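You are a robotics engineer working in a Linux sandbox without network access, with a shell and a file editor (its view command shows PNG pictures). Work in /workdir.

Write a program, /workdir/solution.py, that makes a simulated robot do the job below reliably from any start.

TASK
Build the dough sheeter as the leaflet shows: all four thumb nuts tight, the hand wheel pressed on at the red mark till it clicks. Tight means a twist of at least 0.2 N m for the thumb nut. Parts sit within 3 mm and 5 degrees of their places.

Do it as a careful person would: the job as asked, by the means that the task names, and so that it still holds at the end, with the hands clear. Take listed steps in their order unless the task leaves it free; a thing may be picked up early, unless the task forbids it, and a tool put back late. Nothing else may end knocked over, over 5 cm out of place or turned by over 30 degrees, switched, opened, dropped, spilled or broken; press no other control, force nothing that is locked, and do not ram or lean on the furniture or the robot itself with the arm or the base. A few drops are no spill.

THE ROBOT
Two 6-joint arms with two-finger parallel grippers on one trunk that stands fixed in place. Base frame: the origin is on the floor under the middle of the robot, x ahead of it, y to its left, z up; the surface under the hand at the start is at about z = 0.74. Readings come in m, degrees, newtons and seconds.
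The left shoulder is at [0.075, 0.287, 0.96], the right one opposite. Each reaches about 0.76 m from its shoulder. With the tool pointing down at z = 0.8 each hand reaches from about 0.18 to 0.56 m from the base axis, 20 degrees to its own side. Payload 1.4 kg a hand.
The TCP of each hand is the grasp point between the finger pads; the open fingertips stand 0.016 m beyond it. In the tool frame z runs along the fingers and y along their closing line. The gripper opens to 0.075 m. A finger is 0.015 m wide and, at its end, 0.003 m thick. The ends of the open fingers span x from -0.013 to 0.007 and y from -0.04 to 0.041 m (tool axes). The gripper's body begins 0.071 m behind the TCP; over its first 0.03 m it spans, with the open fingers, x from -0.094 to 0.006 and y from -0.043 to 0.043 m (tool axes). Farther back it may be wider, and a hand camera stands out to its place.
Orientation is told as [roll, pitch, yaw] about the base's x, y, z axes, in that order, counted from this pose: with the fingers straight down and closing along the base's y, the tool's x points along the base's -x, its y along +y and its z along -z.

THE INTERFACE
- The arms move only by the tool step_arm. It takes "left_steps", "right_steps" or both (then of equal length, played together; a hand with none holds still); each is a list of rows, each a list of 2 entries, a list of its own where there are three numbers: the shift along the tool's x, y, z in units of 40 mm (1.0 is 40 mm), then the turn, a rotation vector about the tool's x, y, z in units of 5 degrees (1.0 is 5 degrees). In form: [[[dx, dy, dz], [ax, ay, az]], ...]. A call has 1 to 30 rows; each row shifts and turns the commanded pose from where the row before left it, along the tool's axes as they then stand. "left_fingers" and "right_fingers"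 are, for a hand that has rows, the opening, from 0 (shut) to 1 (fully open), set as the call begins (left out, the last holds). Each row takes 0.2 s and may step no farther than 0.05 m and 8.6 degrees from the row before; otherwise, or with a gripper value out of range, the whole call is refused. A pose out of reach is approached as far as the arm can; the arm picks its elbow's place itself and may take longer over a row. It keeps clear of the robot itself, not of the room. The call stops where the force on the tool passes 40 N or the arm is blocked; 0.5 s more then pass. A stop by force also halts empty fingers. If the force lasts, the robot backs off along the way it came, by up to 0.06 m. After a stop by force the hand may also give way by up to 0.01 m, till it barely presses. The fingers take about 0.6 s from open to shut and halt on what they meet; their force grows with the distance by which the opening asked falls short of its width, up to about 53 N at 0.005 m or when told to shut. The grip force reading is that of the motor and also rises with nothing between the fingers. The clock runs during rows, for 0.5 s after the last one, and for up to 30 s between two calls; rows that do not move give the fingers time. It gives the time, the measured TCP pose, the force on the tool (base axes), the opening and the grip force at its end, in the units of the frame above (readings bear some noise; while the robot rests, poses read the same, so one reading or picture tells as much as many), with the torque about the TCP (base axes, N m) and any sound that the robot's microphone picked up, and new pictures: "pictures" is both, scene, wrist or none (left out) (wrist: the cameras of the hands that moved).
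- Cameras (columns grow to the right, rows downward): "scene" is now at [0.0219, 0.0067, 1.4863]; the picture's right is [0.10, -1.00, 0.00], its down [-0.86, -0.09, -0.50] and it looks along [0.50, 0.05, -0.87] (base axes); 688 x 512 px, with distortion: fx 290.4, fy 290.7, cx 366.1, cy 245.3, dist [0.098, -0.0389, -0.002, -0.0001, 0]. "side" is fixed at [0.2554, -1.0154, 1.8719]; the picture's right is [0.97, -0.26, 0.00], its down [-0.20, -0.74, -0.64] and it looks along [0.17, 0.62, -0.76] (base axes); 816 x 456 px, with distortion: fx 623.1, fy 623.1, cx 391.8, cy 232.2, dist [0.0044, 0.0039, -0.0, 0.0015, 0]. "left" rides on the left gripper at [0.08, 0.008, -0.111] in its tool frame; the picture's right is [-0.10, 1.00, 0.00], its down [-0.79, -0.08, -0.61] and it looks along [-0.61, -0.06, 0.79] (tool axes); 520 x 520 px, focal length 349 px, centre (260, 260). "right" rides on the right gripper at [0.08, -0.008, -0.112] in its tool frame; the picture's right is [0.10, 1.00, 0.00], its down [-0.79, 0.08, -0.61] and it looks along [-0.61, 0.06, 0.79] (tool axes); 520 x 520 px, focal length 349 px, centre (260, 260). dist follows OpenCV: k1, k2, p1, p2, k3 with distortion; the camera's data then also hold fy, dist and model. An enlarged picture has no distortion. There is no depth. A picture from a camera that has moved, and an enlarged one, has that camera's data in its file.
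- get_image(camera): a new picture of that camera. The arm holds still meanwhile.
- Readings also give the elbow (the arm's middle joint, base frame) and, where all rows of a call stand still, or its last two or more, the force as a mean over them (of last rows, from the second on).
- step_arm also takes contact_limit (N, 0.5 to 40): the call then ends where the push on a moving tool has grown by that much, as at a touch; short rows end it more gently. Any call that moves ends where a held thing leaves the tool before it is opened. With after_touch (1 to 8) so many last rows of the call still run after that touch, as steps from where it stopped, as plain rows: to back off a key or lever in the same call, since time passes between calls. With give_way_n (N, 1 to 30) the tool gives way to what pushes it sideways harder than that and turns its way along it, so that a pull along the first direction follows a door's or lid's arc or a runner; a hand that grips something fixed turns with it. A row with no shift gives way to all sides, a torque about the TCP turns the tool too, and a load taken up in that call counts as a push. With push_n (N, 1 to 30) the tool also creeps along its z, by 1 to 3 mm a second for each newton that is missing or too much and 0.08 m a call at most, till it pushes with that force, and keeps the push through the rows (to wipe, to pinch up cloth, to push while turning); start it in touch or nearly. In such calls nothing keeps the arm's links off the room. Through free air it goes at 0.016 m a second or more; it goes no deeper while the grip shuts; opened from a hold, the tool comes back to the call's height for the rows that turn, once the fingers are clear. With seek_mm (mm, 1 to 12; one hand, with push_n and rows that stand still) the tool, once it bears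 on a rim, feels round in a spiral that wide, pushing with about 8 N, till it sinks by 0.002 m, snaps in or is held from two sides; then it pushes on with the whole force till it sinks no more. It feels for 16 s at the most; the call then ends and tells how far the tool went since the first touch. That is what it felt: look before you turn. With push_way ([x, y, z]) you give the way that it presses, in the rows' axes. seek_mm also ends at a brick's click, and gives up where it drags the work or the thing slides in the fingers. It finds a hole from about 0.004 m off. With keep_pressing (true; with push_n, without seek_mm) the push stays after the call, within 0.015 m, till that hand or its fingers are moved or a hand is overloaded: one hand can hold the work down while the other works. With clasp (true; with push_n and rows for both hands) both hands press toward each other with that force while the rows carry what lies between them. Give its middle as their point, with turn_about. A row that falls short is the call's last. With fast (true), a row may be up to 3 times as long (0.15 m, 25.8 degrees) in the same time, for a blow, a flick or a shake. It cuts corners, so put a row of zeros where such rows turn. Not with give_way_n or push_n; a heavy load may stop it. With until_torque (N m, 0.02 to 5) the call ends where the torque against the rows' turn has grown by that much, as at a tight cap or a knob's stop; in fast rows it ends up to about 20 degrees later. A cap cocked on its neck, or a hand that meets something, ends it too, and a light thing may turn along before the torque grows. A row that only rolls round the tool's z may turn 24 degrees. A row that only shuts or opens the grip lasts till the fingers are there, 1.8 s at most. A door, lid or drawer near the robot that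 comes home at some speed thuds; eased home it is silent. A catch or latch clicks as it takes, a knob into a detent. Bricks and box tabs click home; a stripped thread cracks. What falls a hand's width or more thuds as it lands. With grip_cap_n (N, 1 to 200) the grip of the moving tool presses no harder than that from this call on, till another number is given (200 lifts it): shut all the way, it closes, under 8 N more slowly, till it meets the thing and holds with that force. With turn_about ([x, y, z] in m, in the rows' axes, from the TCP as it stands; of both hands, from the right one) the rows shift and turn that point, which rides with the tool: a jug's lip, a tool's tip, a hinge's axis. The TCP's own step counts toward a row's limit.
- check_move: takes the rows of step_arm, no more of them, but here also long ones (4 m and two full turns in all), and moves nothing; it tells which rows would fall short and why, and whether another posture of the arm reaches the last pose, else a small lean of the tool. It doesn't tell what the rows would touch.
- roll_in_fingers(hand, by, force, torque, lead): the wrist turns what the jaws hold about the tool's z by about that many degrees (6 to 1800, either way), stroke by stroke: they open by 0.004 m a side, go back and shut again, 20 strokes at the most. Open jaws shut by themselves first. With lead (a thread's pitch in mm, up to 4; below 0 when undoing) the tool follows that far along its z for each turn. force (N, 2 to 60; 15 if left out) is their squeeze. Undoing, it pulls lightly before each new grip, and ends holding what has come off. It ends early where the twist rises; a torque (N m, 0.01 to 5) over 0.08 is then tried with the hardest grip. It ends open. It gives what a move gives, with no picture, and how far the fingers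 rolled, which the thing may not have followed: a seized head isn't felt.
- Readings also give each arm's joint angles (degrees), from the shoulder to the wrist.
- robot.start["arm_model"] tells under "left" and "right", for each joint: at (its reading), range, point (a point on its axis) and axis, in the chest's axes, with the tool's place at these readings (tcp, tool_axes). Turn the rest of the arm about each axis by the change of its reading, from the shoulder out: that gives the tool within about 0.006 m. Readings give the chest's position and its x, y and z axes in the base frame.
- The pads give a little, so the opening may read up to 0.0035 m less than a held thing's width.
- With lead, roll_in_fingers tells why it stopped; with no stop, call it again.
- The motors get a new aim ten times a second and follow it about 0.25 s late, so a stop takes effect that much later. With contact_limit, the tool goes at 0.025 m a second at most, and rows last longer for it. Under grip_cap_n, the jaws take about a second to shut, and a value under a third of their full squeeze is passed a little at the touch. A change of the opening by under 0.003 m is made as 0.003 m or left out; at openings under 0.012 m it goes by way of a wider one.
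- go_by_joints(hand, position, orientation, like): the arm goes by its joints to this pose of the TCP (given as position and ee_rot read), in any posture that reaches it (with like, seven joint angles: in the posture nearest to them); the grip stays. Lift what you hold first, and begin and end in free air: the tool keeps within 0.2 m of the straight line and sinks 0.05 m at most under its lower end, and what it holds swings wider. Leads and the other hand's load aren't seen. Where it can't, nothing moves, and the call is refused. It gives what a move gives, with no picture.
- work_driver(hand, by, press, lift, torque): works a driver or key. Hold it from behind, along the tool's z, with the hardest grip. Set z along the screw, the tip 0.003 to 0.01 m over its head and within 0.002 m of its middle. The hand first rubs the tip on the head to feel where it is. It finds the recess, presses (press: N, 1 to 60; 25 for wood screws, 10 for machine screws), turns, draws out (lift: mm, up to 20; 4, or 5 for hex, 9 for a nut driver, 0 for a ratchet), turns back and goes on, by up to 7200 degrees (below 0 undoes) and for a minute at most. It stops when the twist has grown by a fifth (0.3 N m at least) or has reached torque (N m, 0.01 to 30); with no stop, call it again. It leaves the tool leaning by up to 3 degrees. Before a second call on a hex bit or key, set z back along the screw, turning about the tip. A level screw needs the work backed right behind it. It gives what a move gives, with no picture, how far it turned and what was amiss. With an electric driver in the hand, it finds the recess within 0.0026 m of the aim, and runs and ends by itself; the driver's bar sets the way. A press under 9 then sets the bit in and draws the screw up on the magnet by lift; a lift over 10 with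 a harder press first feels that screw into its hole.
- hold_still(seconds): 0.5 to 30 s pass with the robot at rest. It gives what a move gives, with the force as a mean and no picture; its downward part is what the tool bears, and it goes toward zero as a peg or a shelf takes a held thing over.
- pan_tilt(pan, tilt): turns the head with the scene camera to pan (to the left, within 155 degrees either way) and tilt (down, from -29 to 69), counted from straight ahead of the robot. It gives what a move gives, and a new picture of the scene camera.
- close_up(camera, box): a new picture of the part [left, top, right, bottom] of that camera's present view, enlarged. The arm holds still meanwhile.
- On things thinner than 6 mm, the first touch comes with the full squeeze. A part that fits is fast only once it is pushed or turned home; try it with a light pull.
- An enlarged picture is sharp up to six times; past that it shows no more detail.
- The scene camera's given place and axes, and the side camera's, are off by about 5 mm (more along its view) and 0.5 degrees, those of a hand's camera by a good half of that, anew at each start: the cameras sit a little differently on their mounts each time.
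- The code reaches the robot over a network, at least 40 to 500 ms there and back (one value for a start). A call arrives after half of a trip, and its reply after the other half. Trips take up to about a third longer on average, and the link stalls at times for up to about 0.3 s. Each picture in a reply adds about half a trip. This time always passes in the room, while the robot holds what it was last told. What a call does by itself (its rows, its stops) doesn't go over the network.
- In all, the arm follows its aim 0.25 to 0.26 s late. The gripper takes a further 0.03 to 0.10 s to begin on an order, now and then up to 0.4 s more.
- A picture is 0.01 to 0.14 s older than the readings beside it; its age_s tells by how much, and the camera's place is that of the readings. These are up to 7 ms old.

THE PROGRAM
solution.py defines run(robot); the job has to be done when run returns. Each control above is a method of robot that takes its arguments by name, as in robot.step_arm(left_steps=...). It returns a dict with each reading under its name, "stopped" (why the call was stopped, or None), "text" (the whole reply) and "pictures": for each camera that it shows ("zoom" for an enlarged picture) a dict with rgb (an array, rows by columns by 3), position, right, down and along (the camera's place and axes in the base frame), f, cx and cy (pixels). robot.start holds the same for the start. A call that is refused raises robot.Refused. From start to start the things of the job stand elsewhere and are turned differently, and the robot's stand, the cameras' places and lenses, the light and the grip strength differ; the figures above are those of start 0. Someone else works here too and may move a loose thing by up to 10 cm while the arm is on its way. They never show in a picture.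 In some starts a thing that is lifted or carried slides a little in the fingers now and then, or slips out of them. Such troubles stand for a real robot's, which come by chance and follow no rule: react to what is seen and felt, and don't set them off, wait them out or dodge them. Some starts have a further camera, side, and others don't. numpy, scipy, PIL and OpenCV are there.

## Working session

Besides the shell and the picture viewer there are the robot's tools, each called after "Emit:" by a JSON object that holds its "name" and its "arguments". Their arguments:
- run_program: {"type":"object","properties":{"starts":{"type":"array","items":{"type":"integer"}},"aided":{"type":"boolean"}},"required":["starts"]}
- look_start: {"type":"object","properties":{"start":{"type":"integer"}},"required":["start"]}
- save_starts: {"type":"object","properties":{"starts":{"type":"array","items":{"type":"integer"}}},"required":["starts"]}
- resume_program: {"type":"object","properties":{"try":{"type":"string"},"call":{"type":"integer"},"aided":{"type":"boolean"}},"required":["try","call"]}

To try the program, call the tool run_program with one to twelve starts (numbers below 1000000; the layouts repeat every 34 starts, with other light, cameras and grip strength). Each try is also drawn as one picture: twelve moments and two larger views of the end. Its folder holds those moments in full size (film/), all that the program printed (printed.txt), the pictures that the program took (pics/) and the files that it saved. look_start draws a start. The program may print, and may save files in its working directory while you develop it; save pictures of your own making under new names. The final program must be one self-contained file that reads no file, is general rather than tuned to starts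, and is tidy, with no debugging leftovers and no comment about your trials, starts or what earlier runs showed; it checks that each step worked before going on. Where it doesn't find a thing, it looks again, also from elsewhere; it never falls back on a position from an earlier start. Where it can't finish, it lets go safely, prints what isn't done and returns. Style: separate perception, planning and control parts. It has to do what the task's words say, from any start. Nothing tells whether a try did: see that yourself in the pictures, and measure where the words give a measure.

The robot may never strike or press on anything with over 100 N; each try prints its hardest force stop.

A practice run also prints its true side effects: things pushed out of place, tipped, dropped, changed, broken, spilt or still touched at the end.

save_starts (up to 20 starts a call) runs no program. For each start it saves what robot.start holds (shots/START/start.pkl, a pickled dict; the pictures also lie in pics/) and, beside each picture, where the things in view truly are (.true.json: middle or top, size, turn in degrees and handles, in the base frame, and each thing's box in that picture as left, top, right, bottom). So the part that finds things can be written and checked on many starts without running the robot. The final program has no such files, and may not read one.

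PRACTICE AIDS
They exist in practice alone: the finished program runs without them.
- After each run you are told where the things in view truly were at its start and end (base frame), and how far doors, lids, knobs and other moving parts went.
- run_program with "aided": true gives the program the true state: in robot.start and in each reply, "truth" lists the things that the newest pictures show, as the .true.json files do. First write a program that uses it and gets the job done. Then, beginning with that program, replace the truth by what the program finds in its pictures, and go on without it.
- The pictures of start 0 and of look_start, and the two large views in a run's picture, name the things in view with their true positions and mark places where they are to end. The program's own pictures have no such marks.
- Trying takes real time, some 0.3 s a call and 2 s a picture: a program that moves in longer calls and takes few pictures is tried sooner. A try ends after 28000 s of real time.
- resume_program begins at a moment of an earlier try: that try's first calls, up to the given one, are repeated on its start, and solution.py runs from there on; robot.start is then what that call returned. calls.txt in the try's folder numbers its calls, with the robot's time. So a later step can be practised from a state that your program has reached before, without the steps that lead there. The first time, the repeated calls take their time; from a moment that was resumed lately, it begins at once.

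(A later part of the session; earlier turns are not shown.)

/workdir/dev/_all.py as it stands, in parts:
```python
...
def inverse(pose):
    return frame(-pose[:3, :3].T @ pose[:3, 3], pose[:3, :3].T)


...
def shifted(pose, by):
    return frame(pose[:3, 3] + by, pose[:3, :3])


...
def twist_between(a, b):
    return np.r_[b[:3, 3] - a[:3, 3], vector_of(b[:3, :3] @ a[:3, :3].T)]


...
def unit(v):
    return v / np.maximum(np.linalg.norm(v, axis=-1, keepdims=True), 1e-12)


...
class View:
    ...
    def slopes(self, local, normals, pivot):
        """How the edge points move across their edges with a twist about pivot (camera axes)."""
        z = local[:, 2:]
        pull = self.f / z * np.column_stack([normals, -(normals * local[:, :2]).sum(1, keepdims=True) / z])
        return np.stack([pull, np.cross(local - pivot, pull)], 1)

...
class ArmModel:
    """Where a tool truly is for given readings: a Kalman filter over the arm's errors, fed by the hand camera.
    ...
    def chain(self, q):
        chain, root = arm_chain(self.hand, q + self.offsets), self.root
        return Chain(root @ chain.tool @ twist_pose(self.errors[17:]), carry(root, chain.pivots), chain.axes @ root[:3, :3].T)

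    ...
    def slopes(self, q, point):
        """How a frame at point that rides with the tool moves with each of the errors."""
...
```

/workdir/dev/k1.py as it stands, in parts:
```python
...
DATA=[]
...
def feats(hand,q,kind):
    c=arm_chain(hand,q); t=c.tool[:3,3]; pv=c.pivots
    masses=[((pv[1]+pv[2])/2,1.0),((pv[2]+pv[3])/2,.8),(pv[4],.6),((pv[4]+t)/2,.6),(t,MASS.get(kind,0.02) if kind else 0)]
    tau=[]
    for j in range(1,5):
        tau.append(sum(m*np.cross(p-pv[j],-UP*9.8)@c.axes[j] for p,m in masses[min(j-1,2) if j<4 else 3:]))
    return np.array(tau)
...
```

```bash
cd /workdir/dev; cat > k3.py <<'E'
from k1 import *
L=0.258; Q0=np.arctan2(0.06,0.245)
def run(c0=0.,csd=0.,link=0.,sag=0,damp=0.,verbose=False,sagmean=0,play=1):
    res=[]
    for p,h,s in DATA:
        PLAY=ArmModel.PLAY*play
        sizes=np.r_[[0.022]*6,PLAY,0.012,0.012,0.006,[0.013]*2,[0.0005]*3,[0.003]*3,np.array([.002,.003,.006,.006])*sag+1e-9,csd**2+1e-12]
        x=np.zeros(len(sizes)); x[-1]=c0**2; x[23:27]=sagmean*np.array([.55,1.1,4.3,4.7])*1e-3; P=np.diag(sizes**2); m=ArmModel(h); last=None; lk=None; mine=[]
        for i,(hand,q,exp,seen,cov,kind,mount,tool,n) in enumerate(s):
            X=inverse(tool)@exp
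            if last is not None:
                d=np.abs(q-last) if i>2 else np.ones(6); keep=np.ones(len(x)); keep[6:12]=np.exp(-d/(25*DEG)-0.01)
                x*=keep; P=P*np.outer(keep,keep)+np.diag((1-keep**2)*sizes**2)
                if kind!=lk: P[6:12,6:12]+=np.diag((1.5*PLAY)**2)
            last,lk=q,kind
            B=np.zeros((6,4)); B[1:5]=np.diag(feats(h,q,kind))
            m.errors=x[:23].copy(); m.errors[:6]+=B@x[23:27]
            ch=m.chain(q); rad=unit(ch.pivots[3]-ch.pivots[1]); sn=np.sin((q[2]-Q0)/2); g=-rad*(sn/(sn**2+damp**2))**2/(4*L)
            pred=shifted(ch.tool@X,g*(x[-1]+link*(x[12:15]@rad)**2)); H=m.slopes(q,pred[:3,3]); H=np.hstack([H,H[:,:6]@B,np.r_[g,0,0,0][:,None]])
            inn=twist_between(pred,seen); R=cov+np.diag(np.r_[[0.2*MM]*3,[0.04*DEG]*3]**2)
            tcp=(seen@inverse(mount)-pred@inverse(mount))[:3,3]
            if i>4 and np.sqrt(np.trace(cov[:3,:3]))<1.0*MM: res.append((np.linalg.norm(tcp)*1e3,q[2]/DEG,np.abs(q-s[i-1][1]).max()/DEG)); mine.append(res[-1])
            K=P@H.T@np.linalg.inv(H@P@H.T+R); x+=K@inn; P-=K@H@P
        if verbose:
            mine=np.array(mine); far=mine[:,1]<45
            print(p[8:20],h[0],len(s),'minq3 %.0f'%(min(l[1][2] for l in s)/DEG),'root',np.round(x[12:15]*1e3,1),'off',np.round(x[:6]/DEG,1),'c %.0f +-%.0f'%(x[-1]*1e6,np.sqrt(P[-1,-1])*1e6),'far',far.sum(),'%.2f'%np.sqrt((mine[far,0]**2).mean()) if far.any() else '')
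    r=np.array(res); far=r[:,1]<45; big=r[:,2]>15
    return ' | '.join('%s n%d rms%.2f p95 %.2f'%(n,k.sum(),np.sqrt((r[k,0]**2).mean()),np.percentile(r[k,0],95)) for n,k in (('small',~big&~far),('big',big&~far),('far small',far&~big),('far big',far&big)))
if __name__=='__main__':
    for kw in [{},dict(c0=.008,csd=.012),dict(link=1),dict(link=1,csd=.008),dict(link=1,csd=.008,damp=.05),dict(link=1,csd=.008,sag=.3,sagmean=1)]:
        print(kw,run(**kw),flush=True)
    run(c0=.008,csd=.012,sag=.3,sagmean=1,verbose=True)
E
PYTHONPATH=.:$PYTHONPATH python3 k3.py | sed 's/  */ /g; s/\[ /[/g; s/ \]/]/g'
```

```text
{} small n1597 rms0.83 p95 1.50 | big n395 rms1.50 p95 2.63 | far small n138 rms2.01 p95 4.14 | far big n55 rms2.24 p95 4.19
{'c0': 0.008, 'csd': 0.012} small n1597 rms0.80 p95 1.46 | big n395 rms1.38 p95 2.40 | far small n138 rms1.59 p95 3.20 | far big n55 rms1.93 p95 3.13
{'link': 1} small n1597 rms1.08 p95 1.79 | big n395 rms3.00 p95 5.44 | far small n138 rms5.27 p95 5.06 | far big n55 rms5.98 p95 16.75
{'link': 1, 'csd': 0.008} small n1597 rms0.80 p95 1.45 | big n395 rms1.49 p95 2.58 | far small n138 rms1.54 p95 3.01 | far big n55 rms3.15 p95 5.51
{'link': 1, 'csd': 0.008, 'damp': 0.05} small n1597 rms0.80 p95 1.45 | big n395 rms1.48 p95 2.53 | far small n138 rms1.53 p95 2.76 | far big n55 rms2.85 p95 5.50
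{'link': 1, 'csd': 0.008, 'sag': 0.3, 'sagmean': 1} small n1597 rms0.79 p95 1.43 | big n395 rms1.32 p95 2.37 | far small n138 rms1.52 p95 2.96 | far big n55 rms3.08 p95 5.08
027_start10/ l 215 minq3 29 root [9.7 1.4 -1.6] off [-0.7 0. -0.1 0.6 -2.2 0.2] c -13 +-6 far 30 1.06
027_start10/ r 77 minq3 34 root [9.5 5.7 0.6] off [0.2 0.7 -0.3 0.5 0.6 -1.3] c 23 +-14 far 19 1.13
027_start14/ l 173 minq3 35 root [2.9 1.5 -0.9] off [0.3 0.4 0.4 0.2 1.3 0.3] c 14 +-12 far 5 1.17
027_start14/ r 42 minq3 28 root [-6.5 1.7 2.9] off [0. 0.7 0.2 -1.6 0.7 -0.8] c 7 +-14 far 3 1.29
027_start17/ l 159 minq3 34 root [-4. -5.2 -0.9] off [-0.3 0.5 -0. -0.9 -0.7 0.6] c 3 +-12 far 6 0.60
027_start17/ r 77 minq3 39 root [-3. 0.5 0.2] off [0.5 -0.1 0.3 -0.6 2.5 -1.9] c 20 +-24 far 2 0.89
027_start18/ l 22 minq3 45 root [-15.6 -5.1 3.3] off [-0.6 0.2 -0.1 -4.3 -1.9 0.2] c -50 +-67 far 0 
027_start18/ r 60 minq3 47 root [22.2 -5. -1.3] off [-0.2 0. 0.6 4.3 -0.7 -0.1] c 177 +-64 far 0 
027_start5/l l 70 minq3 29 root [-27.1 2.9 5.7] off [0.1 2. -1.6 -5.4 -0.3 -1.1] c 130 +-10 far 33 1.87
027_start5/l r 24 minq3 47 root [5.3 6.4 0.4] off [-0.5 0.4 0.2 1.1 -1. -3.7] c 55 +-58 far 0 
027_start7/l l 133 minq3 33 root [-6.3 2.2 0.1] off [0.1 0.3 0.1 -1.6 -0.1 1.6] c 0 +-12 far 0 
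027_start7/l r 72 minq3 39 root [2.9 1.3 0.1] off [0.2 0.2 0.3 -0.4 -0.4 1.6] c 6 +-21 far 7 0.88
029_start1/l l 137 minq3 31 root [30. -3. -2.8] off [0.3 0.3 0.6 3.6 0.3 -0.3] c 29 +-10 far 8 1.20
029_start1/l r 70 minq3 44 root [0.3 -5.6 2.5] off [-0.8 0.7 0. -3.4 -3. -0.3] c 30 +-31 far 1 0.76
029_start12/ l 107 minq3 31 root [8.4 5.8 -2.7] off [-0.4 0.6 -0.3 2.6 -1. -1.8] c 33 +-12 far 5 1.62
029_start12/ r 77 minq3 45 root [-6.6 6.1 -1.] off [0.1 0.6 -0.8 -0.6 1.2 0.3] c 31 +-36 far 1 1.01
029_start2/l l 207 minq3 34 root [8.3 -5.6 -1.] off [0.9 1. -0. 1.6 1.3 1.4] c 48 +-12 far 1 0.80
029_start2/l r 34 minq3 42 root [15. -1.8 -0.9] off [0.1 0.6 0.1 2.7 -0.3 -2.1] c 54 +-52 far 0 
029_start5/l l 70 minq3 32 root [-25.4 3.8 4.] off [-0.1 1.2 -1. -5.8 -0.2 -1.3] c 79 +-13 far 12 3.42
029_start5/l r 51 minq3 30 root [3.8 7. -0.2] off [-0.6 0.3 -0. 1.2 -1. -3.9] c 8 +-9 far 5 0.99
031_start10/ l 169 minq3 41 root [9.5 1. -1.2] off [-0.5 0.1 -0.2 0.3 -2. 0.2] c 19 +-26 far 1 0.45
031_start10/ r 13 minq3 48 root [10.8 6.2 -0.] off [0.2 0.1 0.1 0.5 0.6 -1.3] c 7 +-75 far 0 
031_start5/l l 80 minq3 34 root [-25. 3. 2.4] off [0. 1.1 -1.1 -5.5 -0.1 -1.2] c 198 +-13 far 10 2.52
031_start5/l r 53 minq3 32 root [4.3 7.1 -0.3] off [-0.7 0.1 0.1 1.2 -0.9 -3.9] c 33 +-18 far 1 0.32
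033_start10/ l 147 minq3 35 root [9.9 1.8 -0.3] off [-0.8 0.1 -0.1 0.3 -2.2 0.1] c 0 +-11 far 13 0.88
033_start10/ r 73 minq3 36 root [10.1 5.8 0.] off [0.3 0.2 -0.2 0.6 0.7 -1.3] c 17 +-19 far 7 0.67
033_start5/l l 205 minq3 31 root [-25.1 3.4 1.9] off [0. 1. -0.9 -5.5 -0.1 -1.2] c 185 +-8 far 22 1.94
033_start5/l r 68 minq3 43 root [4.5 6.8 -0.7] off [-0.6 0.1 0.2 1.2 -0.9 -3.9] c 49 +-30 far 1 1.02
```

```bash
cd /workdir/dev; cat > k4.py <<'E'
from k1 import *
for p,h,s in DATA:
    s=[l for l in s if np.sqrt(np.trace(l[4][:3,:3]))<1.6*MM]
    near=[l for l in s if l[1][2]>50*DEG]; far=[l for l in s if l[1][2]<=50*DEG]
    if len(near)<8 or len(far)<5: continue
    m=ArmModel(h); S=ArmModel.SIZES.copy(); S[6:12]=1e-9; S[12:15]=.02
    def resid(l):
        pred=m.chain(l[1]).tool@inverse(l[7])@l[2]; return pred,twist_between(pred,l[3])
    for it in range(3):
        A=np.diag(1/S**2); b=-m.errors/S**2
        for l in near:
            pred,r=resid(l); H=m.slopes(l[1],pred[:3,3]); W=np.linalg.inv(l[4]+np.diag([MM**2]*3+[(0.3*DEG)**2]*3)); A+=H.T@W@H; b+=H.T@W@r
        m.errors+=np.linalg.solve(A,b)
    out=[]
    for l in far:
        pred,r=resid(l); ch=m.chain(l[1]); rad=unit(ch.pivots[3]-ch.pivots[1]); tan=np.cross(rad,ch.axes[1])
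        out.append((l[1][2]/DEG,r[:3]@rad*1e3,r[:3]@tan*1e3,r[3:]@ch.axes[1]/DEG))
    out=np.array(out); t=''
    for a,b in ((45,50),(40,45),(36,40),(32,36),(20,32)):
        k=(out[:,0]>a)&(out[:,0]<=b); t+=' | %d: '%a+('%.1f %.1f %.1f(%d)'%(*out[k,1:].mean(0),k.sum()) if k.any() else '-')
    print(p[8:20],h[0],np.round(m.errors[12:15]*1e3),np.round(m.errors[1:4]/DEG,1),t)
E
PYTHONPATH=.:$PYTHONPATH python3 k4.py | sed 's/  */ /g; s/\[ /[/g; s/ \]/]/g'
```

```text
027_start10/ l [9. 1. -2.] [0.5 -0.2 0.6] | 45: 0.0 -0.5 -0.1(23) | 40: 0.0 -0.5 -0.0(14) | 36: 0.3 -0.3 0.0(8) | 32: 0.4 -0.2 0.1(8) | 20: 0.4 -0.8 0.2(4)
027_start10/ r [9. 6. 0.] [0.8 -0.2 0.8] | 45: -0.3 0.0 0.0(13) | 40: -0.4 0.0 -0.0(12) | 36: -0.8 -0.3 0.0(7) | 32: -0.5 0.6 -0.2(1) | 20: -
027_start14/ l [2. 1. -1.] [0.9 0.5 0.1] | 45: -0.6 -0.1 0.1(6) | 40: -0.6 -0.2 0.2(4) | 36: -0.5 -0.2 0.2(1) | 32: -0.4 0.1 0.1(1) | 20: -
027_start14/ r [-8. 1. 3.] [1.3 -0.1 -1.3] | 45: 0.1 -0.0 0.0(4) | 40: 0.2 -0.1 0.1(4) | 36: 0.6 0.2 0.0(1) | 32: -0.9 -0.4 0.3(1) | 20: 0.1 -0.3 0.2(2)
027_start17/ l [-5. -5. -1.] [1.1 -0. -1.] | 45: 0.0 0.3 -0.1(27) | 40: 0.2 0.3 0.0(4) | 36: -0.1 -0.7 0.1(1) | 32: 0.3 -0.4 0.1(1) | 20: -
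027_start17/ r [-4. 0. 0.] [0.3 0.1 -0.2] | 45: -0.3 -0.2 0.2(4) | 40: -0.3 -0.1 0.2(3) | 36: -0.1 -0.7 0.2(2) | 32: - | 20: -
027_start5/l l [-24. 4. 2.] [0.9 -0.3 -5.6] | 45: - | 40: -4.2 -0.8 0.3(4) | 36: -6.0 -1.0 0.1(17) | 32: -8.1 -1.1 0.2(12) | 20: -7.8 -3.7 0.7(2)
027_start7/l l [-8. 2. -1.] [0.8 -0. -1.5] | 45: 0.3 -0.5 0.2(5) | 40: 0.0 -0.1 0.2(4) | 36: - | 32: 0.1 0.6 0.0(1) | 20: -
027_start7/l r [2. 1. 0.] [0.7 0.3 -0.3] | 45: -0.1 -0.0 0.0(5) | 40: -0.3 -0.1 0.1(5) | 36: -0.4 -0.6 0.3(2) | 32: - | 20: -
029_start1/l l [29. -3. -3.] [0.8 0.7 3.6] | 45: -0.4 -0.4 0.2(9) | 40: -0.9 -0.1 0.3(4) | 36: -1.3 -1.2 0.8(1) | 32: -1.7 -1.3 0.4(2) | 20: -2.4 -1.2 0.5(1)
029_start1/l r [-0. -6. 2.] [1.1 -0.1 -3.2] | 45: -0.3 -0.1 0.0(7) | 40: 0.1 -0.3 0.0(1) | 36: - | 32: - | 20: -
029_start12/ l [8. 6. -4.] [1. -0.2 2.7] | 45: -0.4 0.1 0.2(5) | 40: -0.8 0.1 0.2(2) | 36: -1.4 -0.2 0.3(2) | 32: - | 20: -1.2 -0.7 0.3(1)
029_start2/l l [8. -6. -1.] [1.2 0.4 1.6] | 45: -1.6 -0.2 0.2(6) | 40: -1.8 -1.8 0.2(5) | 36: -0.2 -1.1 0.4(3) | 32: -2.0 -1.5 0.5(3) | 20: -
029_start2/l r [17. -2. -3.] [0.1 0.7 2.8] | 45: -0.6 -0.1 0.2(5) | 40: - | 36: - | 32: - | 20: -
029_start5/l l [-24. 5. 3.] [0.9 -0.3 -5.8] | 45: -1.6 -0.2 0.2(6) | 40: -2.6 0.0 0.2(9) | 36: - | 32: -1.2 1.4 -0.1(2) | 20: -3.8 2.5 0.1(1)
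029_start5/l r [4. 6. 1.] [0.7 0.1 1.4] | 45: -0.6 -0.1 0.2(7) | 40: -0.6 0.2 0.1(3) | 36: - | 32: -0.5 -0.2 0.1(4) | 20: -1.5 -0.6 0.3(2)
031_start5/l l [-24. 5. 3.] [1. -0.3 -5.7] | 45: -2.0 -0.4 0.1(9) | 40: -3.1 -0.8 0.2(7) | 36: -2.6 -1.0 0.2(3) | 32: -7.7 -0.6 0.2(3) | 20: -
031_start5/l r [3. 6. 0.] [0.6 -0.1 1.4] | 45: -0.6 -0.4 0.2(4) | 40: -0.1 0.6 0.0(2) | 36: 0.2 -1.2 0.2(1) | 32: -0.1 1.2 -0.1(2) | 20: -
033_start10/ l [9. 2. -0.] [0.7 -0. 0.5] | 45: 0.1 0.0 -0.0(20) | 40: 0.2 -0.2 -0.1(13) | 36: - | 32: 0.3 -0.2 -0.1(3) | 20: -
033_start10/ r [10. 6. -1.] [0.7 -0.2 0.9] | 45: -0.3 0.0 0.0(17) | 40: -0.4 0.1 0.0(7) | 36: -0.4 -1.2 0.1(4) | 32: - | 20: -
033_start5/l l [-26. 4. 1.] [1.3 -0.9 -5.4] | 45: -1.1 -0.1 0.2(10) | 40: -2.0 -0.4 0.1(13) | 36: -4.4 0.1 0.1(3) | 32: -5.2 -1.1 0.4(4) | 20: -9.3 -0.8 0.4(3)
033_start5/l r [4. 7. -1.] [0.6 0.2 1.3] | 45: -0.7 -0.4 0.2(7) | 40: -0.1 -0.8 0.2(2) | 36: - | 32: - | 20: -
```

```bash
cd /workdir; sed -n 1,75p src/c_robot.py | grep -v "^$" | sed -n 4,14p; sed -n 52,69p src/c_robot.py; grep -n "located\|\.errors\|SIZES" src/*.py | cut -c1-140; grep -n "'plain', 'drive'" src/*.py | cut -c1-150; cat dev/ed.py; cat dev/mk.sh; sed -n 262,322p src/g_plan.py
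```

```text
JOINT_LOW = np.array([-148, -40, 2, -88, -88, -118]) * DEG
JOINT_HIGH = np.array([148, 118, 168, 88, 88, 118]) * DEG
UPPER_ARM, FOREARM, WRIST_LINK = 0.264, np.array([-0.06, 0, 0.245]), 0.074
SHOULDER_OUT, WRIST_TO_TCP = 0.02, np.array([-0.044, 0, -0.1663])
FULL_OPENING, LINK_RADIUS = 0.075, 0.047
INWARD_SWING, STRAIGHTEST_ELBOW, STEADY_ELBOW = 68 * DEG, 26 * DEG, 46 * DEG
BODY_CORNER = np.array([0.15, 0.42, 0.87])
HAND_BALLS = np.array([(0, 0, 0, 53), (-44, 0, -85, 80), (-44, 0, -166, 102), (80, 0, -111, 41)]) * MM
def arm_root(hand):
    return np.array([0.06, 0.3 * SIDE[hand], 0.96])
def read_joints(hand, reading):
def arm_joints(hand, poses):
    """Joint angles for one or many tool poses, and how much farther (m) the arm could stretch there."""
    grip = poses[..., :3, :3] @ TOOL_DOWN
    centre = poses[..., :3, 3] - grip @ WRIST_TO_TCP - arm_root(hand)
    swing = np.arctan2(centre[..., 1], centre[..., 0])
    grip = turns_about(2, -swing) @ grip
    sideways, pitch = np.arcsin(np.clip(grip[..., 1, 2], -1, 1)), np.arctan2(grip[..., 0, 2], grip[..., 2, 2])
    grip = turns_about(0, sideways) @ turns_about(1, -pitch) @ grip
    out = np.hypot(centre[..., 0], centre[..., 1]) - SHOULDER_OUT + WRIST_LINK * np.sin(pitch)
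    rise = centre[..., 2] + WRIST_LINK * np.cos(pitch)
    fore, span = np.linalg.norm(FOREARM), np.hypot(out, rise)
    bend = np.arccos(np.clip((span ** 2 - UPPER_ARM ** 2 - fore ** 2) / (2 * UPPER_ARM * fore), -1, 1))
    shoulder = np.arctan2(out, rise) - np.arctan2(fore * np.sin(bend), UPPER_ARM + fore * np.cos(bend))
    elbow = bend - np.arctan2(FOREARM[0], FOREARM[2])
    roll = -np.arctan2(grip[..., 1, 0], grip[..., 0, 0])
    return np.stack([swing, shoulder, elbow, wrapped(pitch + np.pi - shoulder - elbow), sideways, roll], -1), UPPER_ARM + fore - span


src/f_track.py:14:    SIZES = np.r_[[0.022] * 6, PLAY, 0.012, 0.012, 0.006, [0.013] * 2, [0.0005] * 3, [0.003] * 3]
src/f_track.py:18:        self.errors, self.covariance = np.zeros(len(self.SIZES)), np.diag(self.SIZES ** 2)
src/f_track.py:22:        return self.errors[:6] + self.errors[6:12]
src/f_track.py:27:        return at @ twist_pose(np.r_[self.errors[12:17], 0]) @ inverse(at)
src/f_track.py:31:        return Chain(root @ chain.tool @ twist_pose(self.errors[17:]), carry(root, chain.pivots), chain.axes @ root[:3, :3
src/f_track.py:38:        poses = inverse(self.root) @ poses @ inverse(twist_pose(self.errors[17:]))
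src/f_track.py:62:        keep = np.ones(len(self.SIZES))
src/f_track.py:64:        self.errors *= keep
src/f_track.py:65:        self.covariance = self.covariance * np.outer(keep, keep) + np.diag((1 - keep ** 2) * self.SIZES ** 2)
src/f_track.py:74:        self.errors += gain @ twist_between(expected, seen)
src/i_job.py:132:        view.located = arm.eye.locate(view, standing, held(), focus)
src/g_plan.py:137:    elif kind in ('plain', 'drive'):
src/g_plan.py:401:        if cheapest(legs) is None or cheapest(legs).cost > least + 2.5 and self.part.kind not in ('plain', 'drive'):
src/i_job.py:9:LONG_PARTS = ('plain', 'drive', 'board', 'guard')
def sub(path,a,b):
    path='/workdir/src/'+[f for f in __import__('os').listdir('/workdir/src') if f.startswith(path)][0] if '/' not in path else path
    s=open(path).read(); assert s.count(a)==1,(path,s.count(a),a); open(path,'w').write(s.replace(a,b))
def between(path,a,b,new):
    path='/workdir/src/'+[f for f in __import__('os').listdir('/workdir/src') if f.startswith(path)][0] if '/' not in path else path
    s=open(path).read(); assert s.count(a)==1,(path,s.count(a),a); i=s.index(a); j=s.index(b,i+1) if b else len(s); open(path,'w').write(s[:i]+new+s[j:])
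#!/bin/bash
# mk.sh RUN CK END : resume script
R=$(ls -d /workdir/runs/$1* | head -1)
cat > /workdir/solution.py <<F
import sys
sys.path.insert(0,'/workdir/dev')
from harness import *
def run(robot):
    play(load(robot,'$R/ck_$2.pkl'),$2,$3)
F
echo $(basename $R) $(grep "CHECKPOINT $2 " $R/log.txt | head -1)
        return costs, drops

    def picks(self, hand, lying):
        """For each grasp, the cost of taking the part where it lies so, and the part's pose that this goes by."""
        alike = lying @ spins(2, range(0, 360, 15) if self.part.kind == 'nut' else [0])
        poses = alike[:, None] @ self.poses
        slope = np.abs(poses[..., 2, 1])
        costs = np.where(slope < 0.65, self.reach_costs(hand, poses, LIFT * UP, sway=1), np.inf)
        k, g = np.nonzero(np.isfinite(costs))
        costs[k, g] += self.crowd_costs(hand, poses[k, g], self.widths[g] + FINGER_GAP)[0]
        k, g = np.nonzero(np.isfinite(costs) & (slope > 0.1))
        above = frames(poses[k, g, :3, 3] + 0.025 * way_out(poses[k, g]), poses[k, g, :3, :3])
        costs[k, g] += self.crowd_costs(hand, above, self.widths[g] + FINGER_GAP)[0] + slope[k, g]
        return costs.min(0) + self.costs + self.grudges(hand), alike[costs.argmin(0)]

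    def grudges(self, hand):
        """Extra costs for grasps like those that have failed on this part."""
        costs = np.zeros(len(self.poses))
        for failed in self.part.failures:
            if failed.hand == hand:
                costs += 0.5 + 2.5 * (np.abs(self.poses - failed.grasp.pose)[:, :3, :3].max((1, 2)) < 0.15)
        return costs

    def mounts(self, hand, seat):
        """For each grasp, the cost of mounting the part by it, the pose that it gets, and the height to let it go at."""
        leaning = frames(np.outer(np.tan(np.abs(seat.leans) * DEG), 13 * MM * UP), turns_about(0, seat.leans * DEG))
        goals = (self.world.base.pose @ seat.poses[:, None] @ leaning).reshape(-1, 4, 4)
        poses = goals[:, None] @ self.poses
        costs, drops = self.reach_costs(hand, poses, self.world.base.pose[:3, :3] @ seat.entry, sway=3), np.zeros(poses.shape[:2])
        costs += np.tile(0.1 * np.abs(seat.leans) + 0.004 * seat.leans ** 2, len(seat.poses))[:, None]
        costs[:, [not grasp.firm for grasp in self.grasps]] = np.inf
        k, g = np.nonzero(np.isfinite(costs))
        crowd, drops[k, g] = self.crowd_costs(hand, poses[k, g], self.widths[g] + RELEASE_GAP, seat.drop)
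        costs[k, g] += crowd
        best = costs.argmin(0)
        return costs.min(0), goals[best], drops[best, np.arange(len(best))]

    def free_spots(self):
        """Poses on the table at which the part would lie clear of other things, and what each costs for its nearness to
        them and to the table's edge."""
        shape, terrain = self.part.shape, self.terrain
        places = np.array(list(itertools.product(np.arange(0.2, 0.66, 0.015), np.arange(-0.5, 0.82, 0.015), [TABLE_Z])))
        places = places[(self.world.inland(places) > 0.02) & (terrain.maps[-1][terrain.cells(places)] < TABLE_Z)]
        spots = all_of(frames(places, np.eye(3)), spins(2, np.arange(0, 360, 22.5)))
        rim = thinned(shape.sparse_skin[shape.sparse_skin[:, 2] < shape.low[2] + 4 * MM], 150)
        corners = np.array(list(itertools.product(*zip(shape.low, shape.high))))
        rim, corners = (np.einsum('nij,kj->nki', spots[:, :3, :3], points) + spots[:, None, :3, 3] for points in (rim, corners))
        near = (terrain.maps[3:, terrain.cells(rim)] > TABLE_Z).any(2)
        costs = 0.8 * near.sum(0) + 12 * np.maximum(SAFE_INLAND - self.world.inland(spots[:, :3, 3]), 0)
        free = ~near[0] & (self.world.inland(corners).min(1) > 3 * MM)
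        return spots[free], costs[free]

    def lays(self, rot, tips=(0,)):
        """For each grasp, the cost and the pose with which the part can be laid on the table on the face that rot gives.

        It may be let go tipped by one of the angles tips.
        """
        kind = self.part.kind
        tipped = [(abs(tip), grounded(kind, turns_about(axis, tip * DEG) @ rot)) for tip in tips for axis in range(1 + bool(tip))]
        alike = ALIKE[kind][::max(len(ALIKE[kind]) // 4, 1)]
        poses = all_of(np.array([pose for _, pose in tipped]), alike)
```

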